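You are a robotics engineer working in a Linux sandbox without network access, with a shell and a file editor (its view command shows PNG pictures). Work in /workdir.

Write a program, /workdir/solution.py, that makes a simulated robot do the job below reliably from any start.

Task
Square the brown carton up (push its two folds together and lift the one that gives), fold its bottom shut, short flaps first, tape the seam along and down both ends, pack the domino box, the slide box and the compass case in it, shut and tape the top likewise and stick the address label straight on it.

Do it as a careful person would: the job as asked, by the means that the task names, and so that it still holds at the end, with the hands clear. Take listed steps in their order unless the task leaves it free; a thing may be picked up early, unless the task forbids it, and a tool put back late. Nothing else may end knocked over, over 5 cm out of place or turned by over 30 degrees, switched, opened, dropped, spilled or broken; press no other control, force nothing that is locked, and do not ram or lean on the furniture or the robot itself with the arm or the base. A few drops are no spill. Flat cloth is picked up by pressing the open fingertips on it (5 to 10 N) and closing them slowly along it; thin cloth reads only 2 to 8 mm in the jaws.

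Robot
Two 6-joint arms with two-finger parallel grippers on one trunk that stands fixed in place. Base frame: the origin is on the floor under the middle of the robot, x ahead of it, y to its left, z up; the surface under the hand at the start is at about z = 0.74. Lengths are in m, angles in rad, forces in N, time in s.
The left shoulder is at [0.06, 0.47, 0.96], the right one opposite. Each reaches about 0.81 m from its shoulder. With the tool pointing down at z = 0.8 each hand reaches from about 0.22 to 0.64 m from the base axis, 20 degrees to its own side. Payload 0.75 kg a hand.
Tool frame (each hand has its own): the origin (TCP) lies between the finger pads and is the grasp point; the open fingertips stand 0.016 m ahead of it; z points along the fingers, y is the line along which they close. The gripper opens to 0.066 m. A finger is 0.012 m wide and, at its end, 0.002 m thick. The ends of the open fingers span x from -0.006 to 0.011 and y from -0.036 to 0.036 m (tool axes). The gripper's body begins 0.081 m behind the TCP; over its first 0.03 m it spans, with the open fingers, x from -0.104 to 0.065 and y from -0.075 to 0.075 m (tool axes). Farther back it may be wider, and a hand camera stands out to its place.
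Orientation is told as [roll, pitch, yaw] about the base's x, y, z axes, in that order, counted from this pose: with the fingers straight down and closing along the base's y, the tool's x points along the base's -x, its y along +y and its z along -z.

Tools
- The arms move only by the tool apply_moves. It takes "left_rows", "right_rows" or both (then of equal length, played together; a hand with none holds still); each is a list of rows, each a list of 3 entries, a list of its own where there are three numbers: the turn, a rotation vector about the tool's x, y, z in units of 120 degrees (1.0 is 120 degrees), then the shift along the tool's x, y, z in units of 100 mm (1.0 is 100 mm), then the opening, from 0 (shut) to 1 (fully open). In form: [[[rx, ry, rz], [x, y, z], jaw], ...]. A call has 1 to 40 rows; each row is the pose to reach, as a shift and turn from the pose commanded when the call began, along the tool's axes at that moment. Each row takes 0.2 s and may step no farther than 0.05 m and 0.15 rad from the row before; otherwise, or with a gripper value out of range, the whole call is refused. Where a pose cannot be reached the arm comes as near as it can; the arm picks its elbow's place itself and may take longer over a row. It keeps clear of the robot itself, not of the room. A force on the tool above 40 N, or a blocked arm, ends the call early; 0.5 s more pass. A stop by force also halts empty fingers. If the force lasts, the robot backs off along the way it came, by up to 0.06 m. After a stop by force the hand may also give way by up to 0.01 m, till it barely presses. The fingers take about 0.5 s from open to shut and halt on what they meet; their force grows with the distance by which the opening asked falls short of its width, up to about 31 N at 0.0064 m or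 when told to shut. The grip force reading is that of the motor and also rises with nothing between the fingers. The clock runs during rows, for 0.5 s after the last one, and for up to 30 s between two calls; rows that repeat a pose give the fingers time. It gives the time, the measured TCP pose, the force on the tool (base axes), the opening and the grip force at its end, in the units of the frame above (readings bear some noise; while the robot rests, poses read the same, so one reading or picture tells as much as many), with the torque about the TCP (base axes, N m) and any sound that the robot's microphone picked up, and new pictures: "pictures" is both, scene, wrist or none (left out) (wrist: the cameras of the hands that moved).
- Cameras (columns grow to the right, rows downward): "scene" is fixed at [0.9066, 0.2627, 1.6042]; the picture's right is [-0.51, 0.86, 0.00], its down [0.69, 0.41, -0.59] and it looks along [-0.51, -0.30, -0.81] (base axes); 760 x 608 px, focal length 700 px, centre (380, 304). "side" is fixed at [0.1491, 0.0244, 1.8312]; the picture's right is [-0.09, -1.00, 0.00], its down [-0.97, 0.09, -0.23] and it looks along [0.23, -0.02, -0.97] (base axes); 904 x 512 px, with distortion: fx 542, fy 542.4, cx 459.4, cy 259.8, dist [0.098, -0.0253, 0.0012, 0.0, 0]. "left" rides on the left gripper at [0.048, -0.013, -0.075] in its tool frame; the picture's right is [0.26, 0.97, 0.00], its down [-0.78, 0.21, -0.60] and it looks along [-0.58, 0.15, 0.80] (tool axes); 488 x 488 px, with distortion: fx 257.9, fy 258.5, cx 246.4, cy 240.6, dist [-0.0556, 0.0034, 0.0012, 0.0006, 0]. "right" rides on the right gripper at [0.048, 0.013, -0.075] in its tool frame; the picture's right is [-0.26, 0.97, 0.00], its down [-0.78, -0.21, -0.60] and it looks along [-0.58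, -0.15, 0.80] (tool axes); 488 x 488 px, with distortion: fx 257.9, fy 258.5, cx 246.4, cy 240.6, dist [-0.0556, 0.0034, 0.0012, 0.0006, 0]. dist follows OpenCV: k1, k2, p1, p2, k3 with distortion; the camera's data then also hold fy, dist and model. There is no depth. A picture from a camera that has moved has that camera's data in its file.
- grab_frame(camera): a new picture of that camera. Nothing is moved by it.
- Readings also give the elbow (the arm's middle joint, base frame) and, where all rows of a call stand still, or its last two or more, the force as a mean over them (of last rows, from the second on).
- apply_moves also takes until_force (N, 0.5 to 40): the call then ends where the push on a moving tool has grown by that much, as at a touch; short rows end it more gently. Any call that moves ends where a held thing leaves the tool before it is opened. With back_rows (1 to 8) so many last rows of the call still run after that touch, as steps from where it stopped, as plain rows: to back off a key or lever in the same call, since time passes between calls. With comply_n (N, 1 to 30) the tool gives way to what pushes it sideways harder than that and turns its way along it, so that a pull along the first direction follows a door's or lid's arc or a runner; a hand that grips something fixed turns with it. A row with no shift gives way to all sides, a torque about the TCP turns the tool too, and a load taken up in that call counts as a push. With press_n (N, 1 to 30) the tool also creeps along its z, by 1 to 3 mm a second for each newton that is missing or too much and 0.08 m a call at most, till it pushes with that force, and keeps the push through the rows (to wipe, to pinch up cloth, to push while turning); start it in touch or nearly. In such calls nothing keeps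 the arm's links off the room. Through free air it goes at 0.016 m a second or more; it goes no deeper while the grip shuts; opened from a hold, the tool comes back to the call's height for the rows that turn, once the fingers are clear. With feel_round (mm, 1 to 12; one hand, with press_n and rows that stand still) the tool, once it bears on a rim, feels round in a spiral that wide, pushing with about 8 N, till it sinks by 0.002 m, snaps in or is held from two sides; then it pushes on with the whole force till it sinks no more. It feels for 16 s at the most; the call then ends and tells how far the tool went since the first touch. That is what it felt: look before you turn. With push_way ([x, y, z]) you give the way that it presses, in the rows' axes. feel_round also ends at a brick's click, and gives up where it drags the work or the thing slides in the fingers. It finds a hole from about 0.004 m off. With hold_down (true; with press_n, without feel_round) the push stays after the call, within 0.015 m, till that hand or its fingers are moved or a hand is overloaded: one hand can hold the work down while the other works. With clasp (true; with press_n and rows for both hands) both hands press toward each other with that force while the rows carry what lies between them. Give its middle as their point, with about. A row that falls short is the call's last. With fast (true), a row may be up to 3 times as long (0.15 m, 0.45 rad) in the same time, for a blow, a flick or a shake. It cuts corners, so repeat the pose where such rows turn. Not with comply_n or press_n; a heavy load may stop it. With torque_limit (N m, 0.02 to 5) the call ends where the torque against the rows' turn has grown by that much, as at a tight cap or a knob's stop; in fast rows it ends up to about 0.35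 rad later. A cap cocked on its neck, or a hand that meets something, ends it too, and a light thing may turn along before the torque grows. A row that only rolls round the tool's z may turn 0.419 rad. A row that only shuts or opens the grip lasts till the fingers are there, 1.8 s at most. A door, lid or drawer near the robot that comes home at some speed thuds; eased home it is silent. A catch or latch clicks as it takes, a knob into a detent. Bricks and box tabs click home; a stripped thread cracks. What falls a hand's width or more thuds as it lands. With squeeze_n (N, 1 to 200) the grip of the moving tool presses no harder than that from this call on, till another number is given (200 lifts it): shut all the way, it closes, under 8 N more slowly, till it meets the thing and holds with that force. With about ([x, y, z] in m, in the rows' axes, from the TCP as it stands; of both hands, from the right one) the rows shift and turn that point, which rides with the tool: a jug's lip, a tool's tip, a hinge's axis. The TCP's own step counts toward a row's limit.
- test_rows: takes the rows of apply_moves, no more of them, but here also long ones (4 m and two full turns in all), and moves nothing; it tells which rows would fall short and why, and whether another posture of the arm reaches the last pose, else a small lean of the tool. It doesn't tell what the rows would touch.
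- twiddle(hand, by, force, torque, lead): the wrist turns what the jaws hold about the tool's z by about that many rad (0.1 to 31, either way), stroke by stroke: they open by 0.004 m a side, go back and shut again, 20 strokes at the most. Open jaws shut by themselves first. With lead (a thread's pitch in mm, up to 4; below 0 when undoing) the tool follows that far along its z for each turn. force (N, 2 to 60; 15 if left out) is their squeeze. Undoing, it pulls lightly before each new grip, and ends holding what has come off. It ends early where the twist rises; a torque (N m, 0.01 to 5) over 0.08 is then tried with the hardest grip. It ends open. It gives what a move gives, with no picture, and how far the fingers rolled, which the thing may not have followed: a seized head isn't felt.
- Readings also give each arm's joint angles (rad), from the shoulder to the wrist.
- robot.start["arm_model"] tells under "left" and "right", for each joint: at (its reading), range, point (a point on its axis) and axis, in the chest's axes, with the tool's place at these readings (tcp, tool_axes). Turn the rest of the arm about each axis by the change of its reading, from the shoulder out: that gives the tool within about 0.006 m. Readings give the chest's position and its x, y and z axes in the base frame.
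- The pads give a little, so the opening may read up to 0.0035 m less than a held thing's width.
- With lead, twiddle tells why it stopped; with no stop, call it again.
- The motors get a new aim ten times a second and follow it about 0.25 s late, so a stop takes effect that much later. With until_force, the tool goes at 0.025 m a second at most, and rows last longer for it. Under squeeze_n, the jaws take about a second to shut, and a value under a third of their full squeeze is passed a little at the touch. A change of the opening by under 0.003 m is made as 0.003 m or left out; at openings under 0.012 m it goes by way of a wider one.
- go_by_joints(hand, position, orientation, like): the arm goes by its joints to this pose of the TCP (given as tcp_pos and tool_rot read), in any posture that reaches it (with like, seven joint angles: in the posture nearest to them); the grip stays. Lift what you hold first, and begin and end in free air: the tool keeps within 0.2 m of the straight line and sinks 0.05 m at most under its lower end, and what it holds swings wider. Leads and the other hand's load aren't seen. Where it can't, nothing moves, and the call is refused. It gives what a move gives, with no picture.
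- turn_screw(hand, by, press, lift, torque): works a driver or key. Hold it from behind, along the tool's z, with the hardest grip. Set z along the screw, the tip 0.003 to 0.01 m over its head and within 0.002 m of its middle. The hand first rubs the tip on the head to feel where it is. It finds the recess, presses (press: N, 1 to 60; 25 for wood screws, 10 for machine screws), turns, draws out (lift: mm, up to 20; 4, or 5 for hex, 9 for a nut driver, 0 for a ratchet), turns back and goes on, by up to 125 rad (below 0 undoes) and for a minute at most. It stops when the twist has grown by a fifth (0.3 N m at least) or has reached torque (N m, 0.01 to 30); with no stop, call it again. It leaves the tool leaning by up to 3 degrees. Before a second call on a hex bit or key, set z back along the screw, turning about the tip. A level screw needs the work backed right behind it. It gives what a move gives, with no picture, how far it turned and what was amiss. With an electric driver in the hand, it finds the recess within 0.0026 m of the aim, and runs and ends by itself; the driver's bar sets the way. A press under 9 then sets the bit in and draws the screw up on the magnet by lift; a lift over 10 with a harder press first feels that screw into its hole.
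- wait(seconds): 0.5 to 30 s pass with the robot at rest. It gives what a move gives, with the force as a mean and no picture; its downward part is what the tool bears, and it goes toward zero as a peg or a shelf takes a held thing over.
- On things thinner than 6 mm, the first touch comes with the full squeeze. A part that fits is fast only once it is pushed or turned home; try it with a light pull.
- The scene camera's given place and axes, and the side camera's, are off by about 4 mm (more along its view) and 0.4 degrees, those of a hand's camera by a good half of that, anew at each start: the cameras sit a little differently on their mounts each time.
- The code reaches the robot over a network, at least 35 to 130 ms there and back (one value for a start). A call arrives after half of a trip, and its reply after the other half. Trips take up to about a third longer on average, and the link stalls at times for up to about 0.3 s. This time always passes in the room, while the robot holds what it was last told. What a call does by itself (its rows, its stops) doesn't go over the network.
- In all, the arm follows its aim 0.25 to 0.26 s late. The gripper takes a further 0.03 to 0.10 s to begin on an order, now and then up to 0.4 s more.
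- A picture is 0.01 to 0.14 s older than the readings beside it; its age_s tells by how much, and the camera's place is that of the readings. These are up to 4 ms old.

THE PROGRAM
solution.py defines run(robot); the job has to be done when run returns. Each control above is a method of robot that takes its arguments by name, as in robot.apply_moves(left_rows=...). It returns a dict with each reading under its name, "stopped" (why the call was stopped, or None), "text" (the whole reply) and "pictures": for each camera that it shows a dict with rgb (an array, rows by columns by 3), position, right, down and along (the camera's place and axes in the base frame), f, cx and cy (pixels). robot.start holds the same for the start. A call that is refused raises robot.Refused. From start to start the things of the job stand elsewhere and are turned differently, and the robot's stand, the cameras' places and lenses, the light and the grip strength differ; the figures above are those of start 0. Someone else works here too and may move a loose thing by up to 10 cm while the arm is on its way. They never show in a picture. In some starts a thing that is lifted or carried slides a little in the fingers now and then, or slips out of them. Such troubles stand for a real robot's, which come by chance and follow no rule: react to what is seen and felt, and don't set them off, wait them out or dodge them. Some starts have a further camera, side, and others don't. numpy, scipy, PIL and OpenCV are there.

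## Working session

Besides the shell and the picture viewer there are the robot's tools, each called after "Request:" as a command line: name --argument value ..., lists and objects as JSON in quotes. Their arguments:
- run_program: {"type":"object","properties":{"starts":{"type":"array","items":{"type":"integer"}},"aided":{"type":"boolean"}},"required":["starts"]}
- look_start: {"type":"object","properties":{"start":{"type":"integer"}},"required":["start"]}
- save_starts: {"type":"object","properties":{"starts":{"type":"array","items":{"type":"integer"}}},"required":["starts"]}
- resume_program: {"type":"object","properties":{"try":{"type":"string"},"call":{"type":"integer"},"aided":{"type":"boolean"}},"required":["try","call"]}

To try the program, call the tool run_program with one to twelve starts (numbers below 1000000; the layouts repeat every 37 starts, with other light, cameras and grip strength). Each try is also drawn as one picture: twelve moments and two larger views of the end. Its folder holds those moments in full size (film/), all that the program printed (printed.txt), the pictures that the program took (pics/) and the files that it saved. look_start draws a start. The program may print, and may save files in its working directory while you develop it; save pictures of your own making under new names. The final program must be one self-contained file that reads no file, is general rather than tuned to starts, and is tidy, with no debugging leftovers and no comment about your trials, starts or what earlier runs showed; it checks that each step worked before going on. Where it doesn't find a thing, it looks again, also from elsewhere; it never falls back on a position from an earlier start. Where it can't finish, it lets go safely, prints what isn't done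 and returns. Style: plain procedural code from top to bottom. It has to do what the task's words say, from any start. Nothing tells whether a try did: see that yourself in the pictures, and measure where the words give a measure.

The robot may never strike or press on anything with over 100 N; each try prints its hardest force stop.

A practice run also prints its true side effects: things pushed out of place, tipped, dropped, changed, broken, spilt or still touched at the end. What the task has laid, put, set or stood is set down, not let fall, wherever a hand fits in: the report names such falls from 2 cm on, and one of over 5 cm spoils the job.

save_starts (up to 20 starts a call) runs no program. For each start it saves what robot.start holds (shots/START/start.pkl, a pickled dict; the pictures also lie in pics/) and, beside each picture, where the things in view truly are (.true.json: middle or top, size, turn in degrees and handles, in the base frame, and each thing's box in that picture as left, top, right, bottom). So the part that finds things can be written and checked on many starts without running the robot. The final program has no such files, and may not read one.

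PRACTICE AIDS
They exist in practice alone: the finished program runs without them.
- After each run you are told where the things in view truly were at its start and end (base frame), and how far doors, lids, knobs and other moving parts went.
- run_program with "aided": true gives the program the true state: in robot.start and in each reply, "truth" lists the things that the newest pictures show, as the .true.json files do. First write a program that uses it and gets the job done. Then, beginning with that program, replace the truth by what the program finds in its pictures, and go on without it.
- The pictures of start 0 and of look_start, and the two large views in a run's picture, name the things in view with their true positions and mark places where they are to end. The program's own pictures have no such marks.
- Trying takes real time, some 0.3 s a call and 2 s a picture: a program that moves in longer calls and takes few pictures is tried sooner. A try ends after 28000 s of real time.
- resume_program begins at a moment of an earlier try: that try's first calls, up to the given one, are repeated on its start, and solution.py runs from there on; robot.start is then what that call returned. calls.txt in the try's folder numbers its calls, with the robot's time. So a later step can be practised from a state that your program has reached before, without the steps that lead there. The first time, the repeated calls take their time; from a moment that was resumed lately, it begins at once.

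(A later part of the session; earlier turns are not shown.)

```bash
cd /workdir/dev; wc -l p*.py; cat p1_base.py
```

```text
   325 p1_base.py
   376 p2_see.py
   124 p2t_things.py
   152 p3_plan.py
   153 p4_start.py
   135 p5_carton.py
   218 p6_room.py
   329 p7_fold.py
   308 p8_tape.py
   225 p9_job.py
  2345 total
"""Set up, pack, tape and label the brown carton."""
import cv2
import numpy as np
from scipy.ndimage import map_coordinates
from scipy.sparse.csgraph import dijkstra
from scipy.spatial import ConvexHull
from scipy.spatial.distance import cdist
from scipy.spatial.transform import Rotation

TABLE = 0.74
X, Y, Z = np.eye(3)
DOWN = np.diag([-1.0, 1.0, -1.0])
HANDS = ('left', 'right')
SIGN = {'left': -1.0, 'right': 1.0}

# What the program knows: commands, calibration and where things are.
S = {'cmd': {}, 'aim': {}, 'way': {}, 'force': {}, 'jaw': {}, 'cal': {}, 'gain': {}, 'mount': {}, 'things': {}, 'load': {},
     'point': {}, 'weight': {}, 'place': {}, 'held': {}, 'rest': {}, 'done': [], 'guesses': []}
LINK = {}


class Failed(Exception):
    """A step that can't be finished."""


def check(condition, complaint):
    if not condition:
        raise Failed(complaint)


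# ---------------------------------------------------------------- geometry

def unit(v):
    v = np.asarray(v, float)
    return v / np.linalg.norm(v)


def turn(vector):
    return cv2.Rodrigues(np.asarray(vector, float))[0]


def rot(axis, degrees):
    return turn(unit(axis) * np.radians(degrees))


def pose(p=(0, 0, 0), R=np.eye(3)):
    T = np.eye(4)
    T[:3, :3] = R
    T[:3, 3] = p
    return T


def small(x):
    """Pose from a shift and a rotation vector."""
    return pose(x[:3], turn(x[3:6]))


def planar(x, y, yaw, z=TABLE):
    return pose([x, y, z], turn([0, 0, yaw]))


def yaw_of(T):
    return np.arctan2(T[1, 0], T[0, 0])


def wrap(angle):
    return (angle + np.pi) % (2 * np.pi) - np.pi


def inv(T):
    return pose(-T[:3, :3].T @ T[:3, 3], T[:3, :3].T)


def apply(T, points):
    return np.asarray(points, float) @ T[:3, :3].T + T[:3, 3]


def shifted(T, d):
    return pose(T[:3, 3] + d, T[:3, :3])


def frame(z, y):
    """Axes with the given z, and y as near as can be to the given one."""
    z = unit(z)
    y = unit(np.asarray(y, float) - z * np.dot(y, z))
    return np.column_stack([np.cross(y, z), y, z])


def tip(p, R):
    """Tool pose that puts the middle between the fingertips at p."""
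    return pose(np.asarray(p, float) - R @ [0.002, 0, 0.016], R)


def lattice(xs, ys, z, count=24):
    return np.stack(np.meshgrid(np.linspace(*xs, count), np.linspace(*ys, count), [z]), -1).reshape(-1, 3)


def rotvec(R):
    return Rotation.from_matrix(R).as_rotvec()


def between(A, B, t):
    R = A[:3, :3] @ turn(t * rotvec(A[:3, :3].T @ B[:3, :3]))
    return pose(A[:3, 3] + t * (B[:3, 3] - A[:3, 3]), R)


def gap(A, B):
    cos = (np.trace(A[:3, :3].T @ B[:3, :3]) - 1) / 2
    return np.linalg.norm(A[:3, 3] - B[:3, 3]), np.arccos(np.clip(cos, -1, 1))


# -------------------------------------------------------------- kinematics

LIMITS = np.array([[-3.054, 3.054], [-1.815, 1.222], [0.035, 3.107],
                   [-3.054, 3.054], [-1.833, 2.199], [-3.054, 3.054]])
LINKS = np.array([[0, 0, 0], [0, 0, 0], [0.0595, 0, 0.3], [0, 0, 0.2], [0, 0, 0.1], [0, 0, 0.1997]])
STIFFNESS = np.array([70, 270, 240, 80, 120, 6.0])
FRICTION = np.array([0.0016, 0.0130, 0.0068, 0.002, 0.002, 0.002])
# An arm's calibration: joint offsets (6), base pose (6), camera mount (6).
ARM_PRIOR = np.r_[np.radians([1, 1, 1, 3, 3, 3]), [0.007] * 3, np.radians([0.8, 0.8, 0.01]),
                  [0.002] * 3, np.radians([0.25] * 3)]
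NOMINAL = np.zeros(18)


def shoulder(hand, cal):
    return shifted(small(cal[6:12]), [0.06, -0.47 * SIGN[hand], 0.96])


def chain(hand, q, cal=None):
    """Frames of the six links; the last is the tool's."""
    cal = S['cal'][hand] if cal is None else cal
    T, frames = shoulder(hand, cal), []
    for j, angle in enumerate(q + cal[:6]):
        T = T @ pose(LINKS[j], turn(angle * (Y if j in (1, 2, 4) else SIGN[hand] * Z)))
        frames.append(T)
    return frames


def fk(hand, q, cal=None):
    return chain(hand, q, cal)[-1]


def postures(hand, T, cal=None):
    """Joint readings for a tool pose: none, or one for each way the wrist can bend."""
    cal = S['cal'][hand] if cal is None else cal
    s, T = SIGN[hand], inv(shoulder(hand, cal)) @ T
    w = T[:3, 3] - LINKS[5, 2] * T[:3, 2]
    upper, lower, crank = np.hypot(0.3, 0.0595), 0.3, np.arctan2(0.0595, 0.3)
    cos = (w @ w - upper ** 2 - lower ** 2) / (2 * upper * lower)
    if abs(cos) > 1:
        return []
    waist, bend = np.arctan2(w[1], w[0]), np.arccos(cos)
    lift = np.arctan2(np.hypot(w[0], w[1]), w[2]) - np.arctan2(lower * np.sin(bend), upper + lower * cos) - crank
    M = (turn(waist * Z) @ turn((lift + bend + crank) * Y)).T @ T[:3, :3]
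    pitch = np.arccos(np.clip(M[2, 2], -1, 1))
    return [wrap(np.array([s * waist, lift, bend + crank, s * np.arctan2(k * M[1, 2], k * M[0, 2]), k * pitch,
                           s * np.arctan2(k * M[2, 1], -k * M[2, 0])]) - cal[:6]) for k in (1, -1)]


def margin(q):
    """How far the joints are from their ends and from a stretched elbow."""
    return min(np.min(q - LIMITS[:, 0]), np.min(LIMITS[:, 1] - q), q[2] - 0.36)


def nearest(hand, T, like, cal=None):
    found = [q for q in postures(hand, T, cal) if margin(q) > 0.02]
    return min(found, key=lambda q: np.abs(q - like).sum()) if found else None


def sag(hand, q):
    """How far gravity pulls the joints from their command."""
    F = chain(hand, q, NOMINAL)
    masses = [(1, 0.8, apply(F[1], [0.04, 0, 0.2])), (2, 0.32, apply(F[2], [0, 0, 0.1])),
              (2, 0.41, apply(F[3], [0, 0, 0.05])), (2, 0.7, apply(F[4], [0, 0, 0.1]))]
    out = np.zeros(6)
    for j in (1, 2):
        out[j] = 0.0026 * sum(F[j][:3, 1] @ np.cross(c - F[j][:3, 3], -9.81 * m * Z) for k, m, c in masses if k >= j)
    return out


def lead(hand, q, force):
    """How far the command has to lie ahead of the joints to bear the load and to push with this force."""
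    F = chain(hand, q)
    middle, weight = S['weight'].get(hand, (np.zeros(3), 0))
    points = apply(F[5], [S['point'].get(hand, [0, 0, 0.016]), middle])
    axes = [T[:3, 1] if j in (1, 2, 4) else SIGN[hand] * T[:3, 2] for j, T in enumerate(F)]
    return np.array([axis @ np.cross(points - T[:3, 3], [force, weight * Z]).sum(0) for axis, T in zip(axes, F)]) / STIFFNESS


def read_pose(hand, reply):
    return pose(reply[hand + '_tcp_pos'], Rotation.from_euler('xyz', reply[hand + '_tool_rot']).as_matrix() @ DOWN)


def joints(hand):
    """The joint readings, refined by the finer reading of the tool's place."""
    q = np.delete(LINK['last'][hand + '_joint angles'], 2)
    fine = min(postures(hand, read_pose(hand, LINK['last']), NOMINAL) or [q], key=lambda p: np.abs(p - q).sum())
    return fine if np.abs(fine - q).max() < 0.01 else q


def tool(hand):
    """Where the tool truly is."""
    return fk(hand, joints(hand))


def aimed(hand):
    """Where the tool was last sent."""
    return fk(hand, S['aim'][hand])


def width(hand):
    return LINK['last'][hand + '_width']


# ------------------------------------------------------------------ motion

def call(name, **args):
    reply = getattr(LINK['robot'], name)(**args)
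    if name != 'grab_frame':
        LINK['last'] = reply
        LINK['sounds'] = LINK.get('sounds', '') + ''.join(line for line in reply['text'].splitlines() if line.startswith('heard'))
    after_call(name, reply)  # DEV
    return reply


def listen():
    """What the microphone has picked up since it was last asked."""
    return LINK.pop('sounds', '')


def resync(hand, q=None):
    """Give the arm a command that is known exactly: this posture, or to stay where it is."""
    q = joints(hand) if q is None else q
    T = fk(hand, q - sag(hand, q), NOMINAL)
    call('go_by_joints', hand=hand, position=T[:3, 3].tolist(), like=np.insert(q, 2, 0).tolist(),
         orientation=Rotation.from_matrix(T[:3, :3] @ DOWN).as_euler('xyz').tolist())
    S['cmd'][hand], S['aim'][hand], S['way'][hand], S['force'][hand] = T, q, np.zeros(6), np.zeros(3)


def follow(hand, poses, start=None):
    """Joint path through the poses, or None if the arm can't follow them."""
    q, path = S['aim'][hand] if start is None else start, []
    for T in poses:
        new = nearest(hand, T, q)
        if new is None or np.abs(new - q).max() > 0.9:
            return None
        q = new
        path.append(q)
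    return path


def subdivide(ways, step, angle, rows=1):
    """Cut the hands' way points into common small steps."""
    out = {hand: [] for hand in ways}
    for k in range(max(len(way) for way in ways.values()) - 1):
        legs = {hand: (way[min(k, len(way) - 1)], way[min(k + 1, len(way) - 1)]) for hand, way in ways.items()}
        sizes = [gap(*leg) for leg in legs.values()]
        n = int(max(rows, *(np.ceil(max(d / step, a / angle) - 1e-6) for d, a in sizes)))
        for hand, leg in legs.items():
            out[hand] += [between(*leg, (i + 1) / n) for i in range(n)]
    return out


def play(paths, jaws=None, rest=0, forces=None):
    """Run joint paths, one row for each point, making up for sag and friction and adding the forces to push with."""
    S['jaw'].update(jaws or {})
    poses = {}
    for hand, path in paths.items():
        poses[hand], q, way = [S['cmd'][hand]], S['aim'][hand], S['way'][hand]
        before = S['force'][hand]
        S['force'][hand] = np.asarray((forces or {}).get(hand, before), float)
        ahead = q + lead(hand, q, before)
        for k, q in enumerate(path):
            behind, ahead = ahead, q + lead(hand, q, before + (S['force'][hand] - before) * (k + 1) / len(path))
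            way = np.clip(way + (ahead - behind) / 0.002, -1, 1)
            poses[hand].append(fk(hand, ahead - sag(hand, q) + way * FRICTION, NOMINAL))
        poses[hand] += poses[hand][-1:] * rest
        S['aim'][hand], S['way'][hand] = q, way
    poses = subdivide(poses, 0.048, 0.145)
    for i in range(0, len(next(iter(poses.values()))), 40):
        args = {}
        for hand in paths:
            steps = [inv(S['cmd'][hand]) @ T for T in poses[hand][i:i + 40]]
            args[hand + '_rows'] = [[(rotvec(D[:3, :3]) / np.radians(120)).tolist(), (10 * D[:3, 3]).tolist(), S['jaw'][hand]]
                                    for D in steps]
            S['cmd'][hand] = poses[hand][i:i + 40][-1]
        reply = call('apply_moves', **args)
        if reply['stopped'] or 'out of reach' in reply['text']:
            for hand in paths:
                resync(hand)
            raise Failed(reply['stopped'] or 'an arm does not reach')


def move(left=None, right=None, jaws=None, step=0.03, angle=0.11, rest=0, forces=None, rows=1):
    """Move the hands in straight lines through one pose or a list of poses each."""
    goals = {'left': left, 'right': right}
    ways = {}
    for hand in HANDS:
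        if goals[hand] is not None or hand in (jaws or {}) or hand in (forces or {}):
            goal = aimed(hand) if goals[hand] is None else goals[hand]
            ways[hand] = [aimed(hand)] + (goal if isinstance(goal, list) else [goal])
    paths = {hand: follow(hand, poses) for hand, poses in subdivide(ways, step, angle, rows).items()}
    check(None not in paths.values(), 'an arm does not reach')
    play(paths, jaws, rest, forces)


def swing(goals, jaws=None, speed=1.0):
    """Move by joints, through one posture or a list of postures for each hand."""
    ways = {hand: [S['aim'][hand]] + (goal if isinstance(goal, list) else [goal]) for hand, goal in goals.items()}
    paths = {hand: [] for hand in goals}
    for k in range(max(len(way) for way in ways.values()) - 1):
        legs = {hand: (way[min(k, len(way) - 1)], way[min(k + 1, len(way) - 1)]) for hand, way in ways.items()}
        n = 1
        for hand, (a, b) in legs.items():
            poses = [fk(hand, a + t * (b - a)) for t in np.linspace(0, 1, 9)]
            d, r = 8 * np.max([gap(A, B) for A, B in zip(poses, poses[1:])], 0)
            n = max(n, int(np.ceil(max(d / 0.033, r / 0.115, np.abs(b - a).max() / 0.2) / speed)))
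        for hand, (a, b) in legs.items():
            paths[hand] += [a + (i + 1) / n * (b - a) for i in range(n)]
    play(paths, jaws)


def grip(rest=3, **jaws):
    move(jaws=jaws, rest=rest)
```

```bash
cd /workdir/dev; cat p3_plan.py; cat ed.py
```

```text
# ---------------------------------------------------------------- planning

FURNITURE = [(pose([0.7, 0, TABLE - 0.1]), np.array([0.6, 1.2, 0.1])),
             (pose([0, 0, 0.73]), np.array([0.175, 0.7, 0.1]))]


def obstacles(skip=()):
    """Poses and half sizes of the blocks that the arms keep off."""
    blocks = [] if 'table' in skip else list(FURNITURE)
    for name, (poses, halves) in S['things'].items():
        if name not in skip:
            blocks += zip(poses, halves)
    return np.array([T for T, _ in blocks]), np.array([half for _, half in blocks])


def distances(centres, radii, blocks):
    poses, halves = blocks
    d = np.abs(np.einsum('nbi,bij->nbj', centres[:, None] - poses[:, :3, 3], poses[:, :3, :3])) - halves
    return np.linalg.norm(np.maximum(d, 0), axis=2) + np.minimum(d.max(2), 0) - radii[:, None]


def loaded_balls(hand, q, jaw=None):
    centres, radii = arm_balls(hand, q, 0.066 * (S['jaw'][hand] if jaw is None else jaw))
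    if hand in S['load']:
        load = S['load'][hand]
        return np.vstack([centres, apply(fk(hand, q), load[:, :3])]), np.r_[radii, load[:, 3]]
    return centres, radii


def clearance(hand, q, blocks, jaw=None, other=None, first=0):
    """Least distance of an arm, from its ball number `first` on, to the blocks and the other arm's balls."""
    centres, radii = loaded_balls(hand, q, jaw)
    least = distances(centres[first:], radii[first:], blocks).min()
    if other is not None:
        least = min(least, np.min(cdist(centres, other[0]) - radii[:, None] - other[1]) - 0.005)
    return least


def other_arm(hand):
    other = HANDS[hand == 'left']
    return loaded_balls(other, S['aim'][other])


def travel(hand, goal, jaw=None, room=0.02, skip=()):
    """Bring an arm to a posture on a way that is clear of everything known."""
    start, blocks, other = S['aim'][hand], obstacles(skip), other_arm(hand)
    jaw = None if hand in S['load'] else jaw
    wide = max(S['jaw'][hand], jaw or 0)
    nodes = [start, goal]
    ends = [clearance(hand, q, blocks, wide, other) for q in nodes]
    for q in (start, goal):
        T = fk(hand, q)
        for way in (Z, -T[:3, 2], unit(Z - X), unit(Z - SIGN[hand] * Y)):
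            nodes += [nearest(hand, shifted(T, d * way), q) for d in (0.04, 0.09, 0.16)]
    rng = np.random.default_rng(0)
    for t in rng.random(40):
        nodes.append(np.r_[rng.uniform([-0.2, -0.7, 0.7], [1.1, 0.3, 1.9]), (start + t * (goal - start))[3:]])
    nodes = np.array(nodes[:2] + [q for q in nodes[2:] if q is not None and clearance(hand, q, blocks, wide, other) > room])

    def free(a, b):
        count = int(np.max(np.abs(b - a) * [40, 40, 35, 15, 18, 10])) + 2
        for t in np.linspace(0, 1, count + 1)[1:-1]:
            q = a + t * (b - a)
            need = min(room, *(end - 0.002 + 0.05 * np.abs(q - node).max() for end, node in zip(ends, nodes)))
            if clearance(hand, q, blocks, wide, other) < need:
                return False
        return True

    cost, checked = cdist(*[nodes * [2, 2, 2, 1, 1, 0.5]] * 2) + 0.1, set()
    while True:
        lengths, before = dijkstra(cost, indices=0, return_predecessors=True)
        if np.isinf(lengths[1]):
            raise Failed('no clear way for the %s arm' % hand)
        way = [1]
        while way[0] != 0:
            way.insert(0, before[way[0]])
        for leg in zip(way, way[1:]):
            if leg not in checked and not free(*nodes[list(leg)]):
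                cost[leg] = 0
                break
            checked.add(leg)
        else:
            break
    swing({hand: list(nodes[way[1:]])}, None if jaw is None else {hand: jaw})
    if np.abs(joints(hand) - goal).max() > 0.3:
        log('POSTURE', joints(hand), goal)  # DEV
        resync(hand, goal)


def park(*hands):
    for hand in hands or HANDS:
        travel(hand, np.array([0.15, -0.35, 1.65, 0, 1.6, 0.15]), 1)


def camera_on(hand, eye, target, up):
    """Tool pose that lets the hand's camera look from eye at target, seen above the fingers."""
    camera = pose(eye, frame(np.asarray(target) - eye, -np.asarray(up, float)) @ rot(X, -14))
    return camera @ inv(S['mount'][hand])


def settle(within=0.0015, tries=3, **goals):
    """Correct the commands until the hands truly are at these poses."""
    for _ in range(tries):
        errors = {hand: T[:3, 3] - tool(hand)[:3, 3] for hand, T in goals.items()}
        fixes = {hand: shifted(aimed(hand), np.clip(e, -0.01, 0.01)) for hand, e in errors.items() if np.abs(e).max() > within}
        if not fixes:
            break
        move(**fixes)


def rate(hand, poses, blocks, jaw, other=None, first=0):
    """The best joint path through the poses, with a mark for its room to the joints' ends and to the blocks."""
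    best = (-np.inf, None)
    poses = poses[:1] + subdivide({hand: poses}, 0.08, 0.3)[hand]
    for start in postures(hand, poses[0]):
        path = follow(hand, poses, start)
        if path is not None:
            joint_room = min(0.4, *(min(margin(q), abs(q[4]) - 0.1) for q in path))
            room = min(0.4, *(20 * clearance(hand, q, blocks, jaw, other, first) for q in path))
            effort = 0.02 * np.abs(path[0] - S['aim'][hand]).max() + 0.15 * (start[4] < 0)
            best = max(best, (min(joint_room, room) + 0.1 * (joint_room + room) - effort, path), key=lambda b: b[0])
    return best


def choose(hand, paths, blocks, jaw, other=None, first=0):
    """The best of some paths: its mark, its joint path and the path itself."""
    options = [(*rate(hand, path, blocks, jaw, other, first), path) for path in paths]
    return max(options, key=lambda option: option[0], default=(-np.inf, None, None))


def enter(hand, paths, blocks, jaw, room=0.01, first=0):
    """Choose a path and travel to its start."""
    mark, q, path = choose(hand, paths, blocks, jaw, other_arm(hand), first)
    log('  enter', hand, sys._getframe(1).f_code.co_qualname.split('.')[0], round(mark, 2), [p is path for p in paths + [None]].index(True))  # DEV
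    check(q is not None, 'the %s arm does not reach' % hand)
    travel(hand, q[0], jaw, room)
    return path


def watch(target, hands=HANDS, distance=0.36):
    """Bring the hands' cameras to where they see the target from their own sides."""
    for hand in hands:
        blocks, other, options = obstacles(), other_arm(hand), []
        for side in (55, 75, 95):
            for height in (35, 50):
                way = rot(Z, SIGN[hand] * side) @ rot(Y, height) @ -X
                for up in (-Z, unit(-Z - X), -X):
                    T = camera_on(hand, target + distance * way, target, up)
                    options.append(rate(hand, [T], blocks, 1, other))
        travel(hand, max(options, key=lambda o: o[0])[1][0], 1)
class F:
    def __init__(s,n): s.n=n; s.p=open(n).read()
    def __enter__(s): return s
    def __exit__(s,*a):
        if a[0] is None: open(s.n,'w').write(s.p)
    def rep(s,a,b):
        assert s.p.count(a)==1,(s.n,a,s.p.count(a)); s.p=s.p.replace(a,b)
    def func(s,name,new):
        import re
        m=re.search(r'^def %s\(.*?(?=^\S|\Z)'%name,s.p,re.S|re.M); assert m,name
        tail=m[0][len(m[0].rstrip('\n')):]
        s.p=s.p[:m.start()]+(new.strip('\n')+tail if new.strip() else '')+s.p[m.end():]
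```

```bash
cd /workdir/dev; cat p6_room.py
```

```text
# ------------------------------------------------------------- making room

SITE, STAND = np.array([0.378, -0.015]), np.array([0.378, -0.025])
ALONG, TURNED = np.radians(90), np.radians(157)
FOLD = (LENGTH + BREADTH) / 2
GUN_GRASP = pose([-0.058, -0.017, -0.008], DOWN @ rot(Z, 180))
# Where each box goes in the carton: across it, along it, the height of its foot and its tilt in degrees.
STOWAGE = {'domino box': (0.003, -0.033, 0.762, -8), 'slide box': (0.015, 0.033, 0.762, 8), 'compass case': (0.02, 0, 0.788, 0)}


def gun_grasps(gun):
    """Ways to the gun's handle, and on along the arc on which it swings down against the hand."""
    paths = []
    for yaw in (0, -5, 5, -10, 10):
        T = gun @ pose(GUN_GRASP[:3, 3], rot(Z, yaw) @ GUN_GRASP[:3, :3])
        arc = [shifted(T, 0.2 * np.sin(a) * Z + 0.2 * (1 - np.cos(a)) * T[:3, 0]) for a in np.radians([0, 15, 30, 45, 58])]
        paths.append([shifted(T, 0.08 * Z)] + arc)
    return paths


def plan_gun(gun, count=6):
    blocks = obstacles(['tape gun', 'table'])
    options = [choose('right', [path[:count]], blocks, 0.8) for path in gun_grasps(gun)]
    return max(options, key=lambda option: min(option[0], 0.1))


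def box_grasp(name, along, lean):
    """Tool pose in a box's frame, with the fingers down its long sides."""
    return tip([along, 0, BOXES[name][0][2] - 0.014], rot(Y, -lean) @ DOWN)


def plan_packing(name, T):
    options = [(plan_box(name, T, [box_grasp(name, 0.043 - STOWAGE[name][0], lean)]), lean) for lean in (28, 22, 34)]
    return max(options, key=lambda option: min(option[0][0], 0.15))[0]


def plan_box(name, T, grasps):
    blocks = obstacles([name])
    paths = [[shifted(T @ pose(R=rot(Z, half)) @ G, d * Z) for d in (0.06, 0)] for G in grasps for half in (0, 180)]
    return choose(hand_for(T[:3, 3]), paths, blocks, 1)


def handy(name, T):
    """Whether a thing can be taken from this place while the carton stands at its site."""
    if name == 'tape gun':
        S['things']['site'] = ([planar(*SITE, TURNED)], [np.array([0.12, 0.085, 0.2])])
        mark = plan_gun(T)[0]
    else:
        S['things']['site'] = ([planar(*SITE, ALONG)], [np.array([0.125, 0.09, 0.18])])
        mark = plan_packing(name, T)[0]
    del S['things']['site']
    return mark > 0.06


def balls_over(T, half, radius):
    """Balls that cover the footprint of a block."""
    spans = [np.linspace(-h, h, int(h / radius) + 2) for h in half[:2]]
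    points = apply(T, np.stack(np.meshgrid(*spans, [0]), -1).reshape(-1, 3))
    return np.c_[points[:, :2], np.full((len(points), 2), [TABLE + 0.015, radius])]


def thing_balls(name, T, radius):
    return np.vstack([balls_over(T @ P, half, radius) for P, half in KINDS[name][2]])


def room_of(name, T, zone):
    """Distance of a thing in some pose from a zone that is given as balls."""
    blocks = np.array([T @ P for P, _ in KINDS[name][2]]), np.array([half for _, half in KINDS[name][2]])
    return distances(zone[:, :3], zone[:, 3], blocks).min()


def site_zone():
    return np.vstack([[*SITE, TABLE + 0.025, 0.156], balls_over(planar(*STAND, ALONG), [0.13, 0.078], 0.012)])


def free_place(name, zone, ignore=()):
    """The nearest pose on the table for a thing, outside the zone and clear of the other things."""
    now = S['place'][name]
    others = [thing_balls(n, T, 0.008 if name == 'tape gun' else 0.02) for n, T in S['place'].items() if n not in (name, *ignore)]
    zone = np.vstack([zone, *others])
    places = [(x, y) for x in np.arange(0.27, 0.6, 0.015) for y in np.arange(0.12, 0.6, 0.015) * np.sign(now[1, 3])]
    for x, y in sorted(places, key=lambda p: np.hypot(*(p - now[:2, 3]))):
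        for yaw in (0,) if name == 'tape gun' else (0, 0.5, -0.5, 1, -1, 1.5):
            T = planar(x, y, yaw_of(now) + yaw, now[2, 3])
            foot = thing_balls(name, T, 0.05)[:, :2]
            if np.max(foot @ S['table'][:, :2].T + S['table'][:, 2]) < 0 and room_of(name, T, zone) > 0.006 and handy(name, T):
                return T
    raise Failed('there is no free place for the %s' % name)


def note_held(hand, name, balls):
    S['rest'][name], S['held'][hand], S['load'][hand] = S['place'].pop(name), name, balls
    if name != 'label':
        del S['things'][name]


def unload(hand):
    for key in ('held', 'load', 'point', 'weight'):
        S[key].pop(hand, None)


def take_box(name, plan):
    """Grasp a box and lift it; gives the hand."""
    hand, half = hand_for(S['place'][name][:3, 3]), BOXES[name][0]
    above, T = approach(hand, name, plan, 1)
    for goal, step in ((shifted(T, 0.022 * Z), 0.015), (T, 0.008)):
        move(**{hand: goal}, step=step)
        settle(**{hand: goal}, tries=2)
    grip(**{hand: 0}, rest=5)
    check(holds(hand, 2 * half[1]), 'the %s is not between the fingers' % name)
    S['box grasp'] = inv(S['place'][name]) @ T
    note_held(hand, name, np.c_[apply(inv(S['box grasp']), np.outer(np.linspace(-1, 1, 5), X * (half[0] - 0.02))), [0.033] * 5])
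    move(**{hand: above}, step=0.012)
    return hand


def check_box(hand):
    name = S['held'][hand]
    check(holds(hand, 2 * BOXES[name][0][1]), 'the %s has slipped out of the hand' % name)


def put_box(hand, goal):
    """Set the box in the hand down on the table."""
    name = S['held'][hand]
    check_box(hand)
    paths = [[shifted(goal @ pose(R=rot(Z, a)) @ S['box grasp'], d * Z) for d in (0.06, 0.002)] for a in (0, 180)]
    _, q, path = choose(hand, paths, obstacles(), 0.85, first=-1)
    check(q is not None, 'the %s can not be put down' % name)
    travel(hand, q[0], None, 0.012)
    move(**{hand: path[1]}, step=0.01)
    settle(**{hand: path[1]}, tries=1)
    unload(hand)
    note_thing(name, goal)
    grip(**{hand: 1})
    move(**{hand: path[0]}, step=0.015)
    find_thing(name, look(*fixed_cameras(), hand), [(goal[:2, 3], 0.05), (goal[:2, 3], 0.3)])


def holds(hand, size):
    return abs(width(hand) - size + 0.0015) < 0.007


def shift_box(name, goal):
    grasps = [box_grasp(name, along * (BOXES[name][0][0] - 0.018), lean) for along in (0, 1, -1) for lean in (0, 20, 40, -20)]

    def plan(T):
        options = [(plan_box(name, T, [G]), plan_box(name, goal, [G])[0], G) for G in grasps]
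        return max(options, key=lambda o: min(o[0][0], o[1], 0.25) - abs(o[2][0, 3]))[0]

    put_box(take_box(name, plan), goal)


def shift_gun(goal):
    """Slide the gun over the table by its handle."""
    above, T = approach('right', 'tape gun', lambda gun: plan_gun(gun, 2), 0.8)
    move(right=T, step=0.015)
    settle(right=T)
    grip(right=0, rest=5)
    check(holds('right', 0.022), 'the tape gun can not be grasped')
    end = min((goal @ pose(GUN_GRASP[:3, 3], rot(Z, yaw) @ GUN_GRASP[:3, :3]) for yaw in range(-20, 21, 5)),
              key=lambda E: gap(E, goal @ GUN_GRASP)[1] + (10 if follow('right', [E]) is None else 0))
    move(right=end, step=0.01)
    note_thing('tape gun', goal)
    grip(right=0.8)
    move(right=shifted(end, 0.08 * Z), step=0.02)
    find_thing('tape gun', look(*fixed_cameras(), 'right'), [(goal[:2, 3], 0.1)])


def flat_place():
    return planar(*S['carton'][:2, 3], yaw_of(S['carton']))


def flat_zone(start, goal):
    """Balls over all the room that sliding and squaring the flat carton takes."""
    balls = [balls_over(between(start, goal, t), [FOLD - 0.008, HEIGHT / 2 + FLAP - 0.008], 0.012) for t in (0.3, 0.65, 1)]
    balls.append(balls_over(goal @ pose([slide_of(goal) - BREADTH / 2, 0, 0]), [LENGTH / 2, HEIGHT / 2 + FLAP - 0.008], 0.012))
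    for hand, T, (_, opening) in zip(HANDS, at_folds(goal, 2, 0, 0.008), fold_jaws(2)):
        q = min(postures(hand, T), key=lambda q: -q[4])
        centres, radii = arm_balls(hand, q, opening)
        balls.append(np.c_[centres, radii + 0.002])
    return np.vstack(balls)


def choose_flat_site():
    """Where to square the carton with the least to be moved out of the way, and the zone to be clear."""
    start, options = flat_place(), []
    for x, y, yaw in [(x, y, yaw) for x, yaw in ((0.458, -90), (0.47, -90), (0.455, -82), (0.44, -82)) for y in np.arange(-0.08, 0.1, 0.01)]:
        goal = planar(x, y, np.radians(yaw))
        zone = flat_zone(start, goal)
        rooms = {name: room_of(name, T, zone) for name, T in S['place'].items()}
        cost = sum({'label': 9, 'tape gun': 2}.get(name, 1) for name, room in rooms.items() if room < 0)
        cost += 300 * max(0, 0.008 - rooms['label']) + 5 * abs(y - 0.04) + 5 * abs(x - 0.458) + 0.02 * abs(yaw + 90)
        options.append((cost, goal, zone))
    return min(options, key=lambda option: option[0])[1:]


def clear_zone(zone, keep_off=np.zeros((0, 4))):
    """Move the boxes and the gun out of a zone, and to where they are easily taken."""
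    def astray(name):
        return name in S['place'] and (room_of(name, S['place'][name], zone) < 0 or not handy(name, S['place'][name]))

    gun = S['place'].get('tape gun')
    goal = free_place('tape gun', np.vstack([zone, keep_off]), ['compass case']) if astray('tape gun') else None
    if goal is not None:
        zone = np.vstack([zone] + [thing_balls('tape gun', between(gun, goal, t), 0.012) for t in (0.5, 1)])
    for name in ('compass case', 'slide box', 'domino box'):
        if astray(name):
            shift_box(name, free_place(name, np.vstack([zone, keep_off])))
    if goal is not None:
        shift_gun(goal)


def make_room():
    S['flat site'], zone = choose_flat_site()
    log('site', S['flat site'][:2, 3], np.degrees(yaw_of(S['flat site'])))  # DEV
    clear_zone(np.vstack([zone, site_zone()]), balls_over(flat_place(), [FOLD, HEIGHT / 2 + FLAP], 0.012))
```

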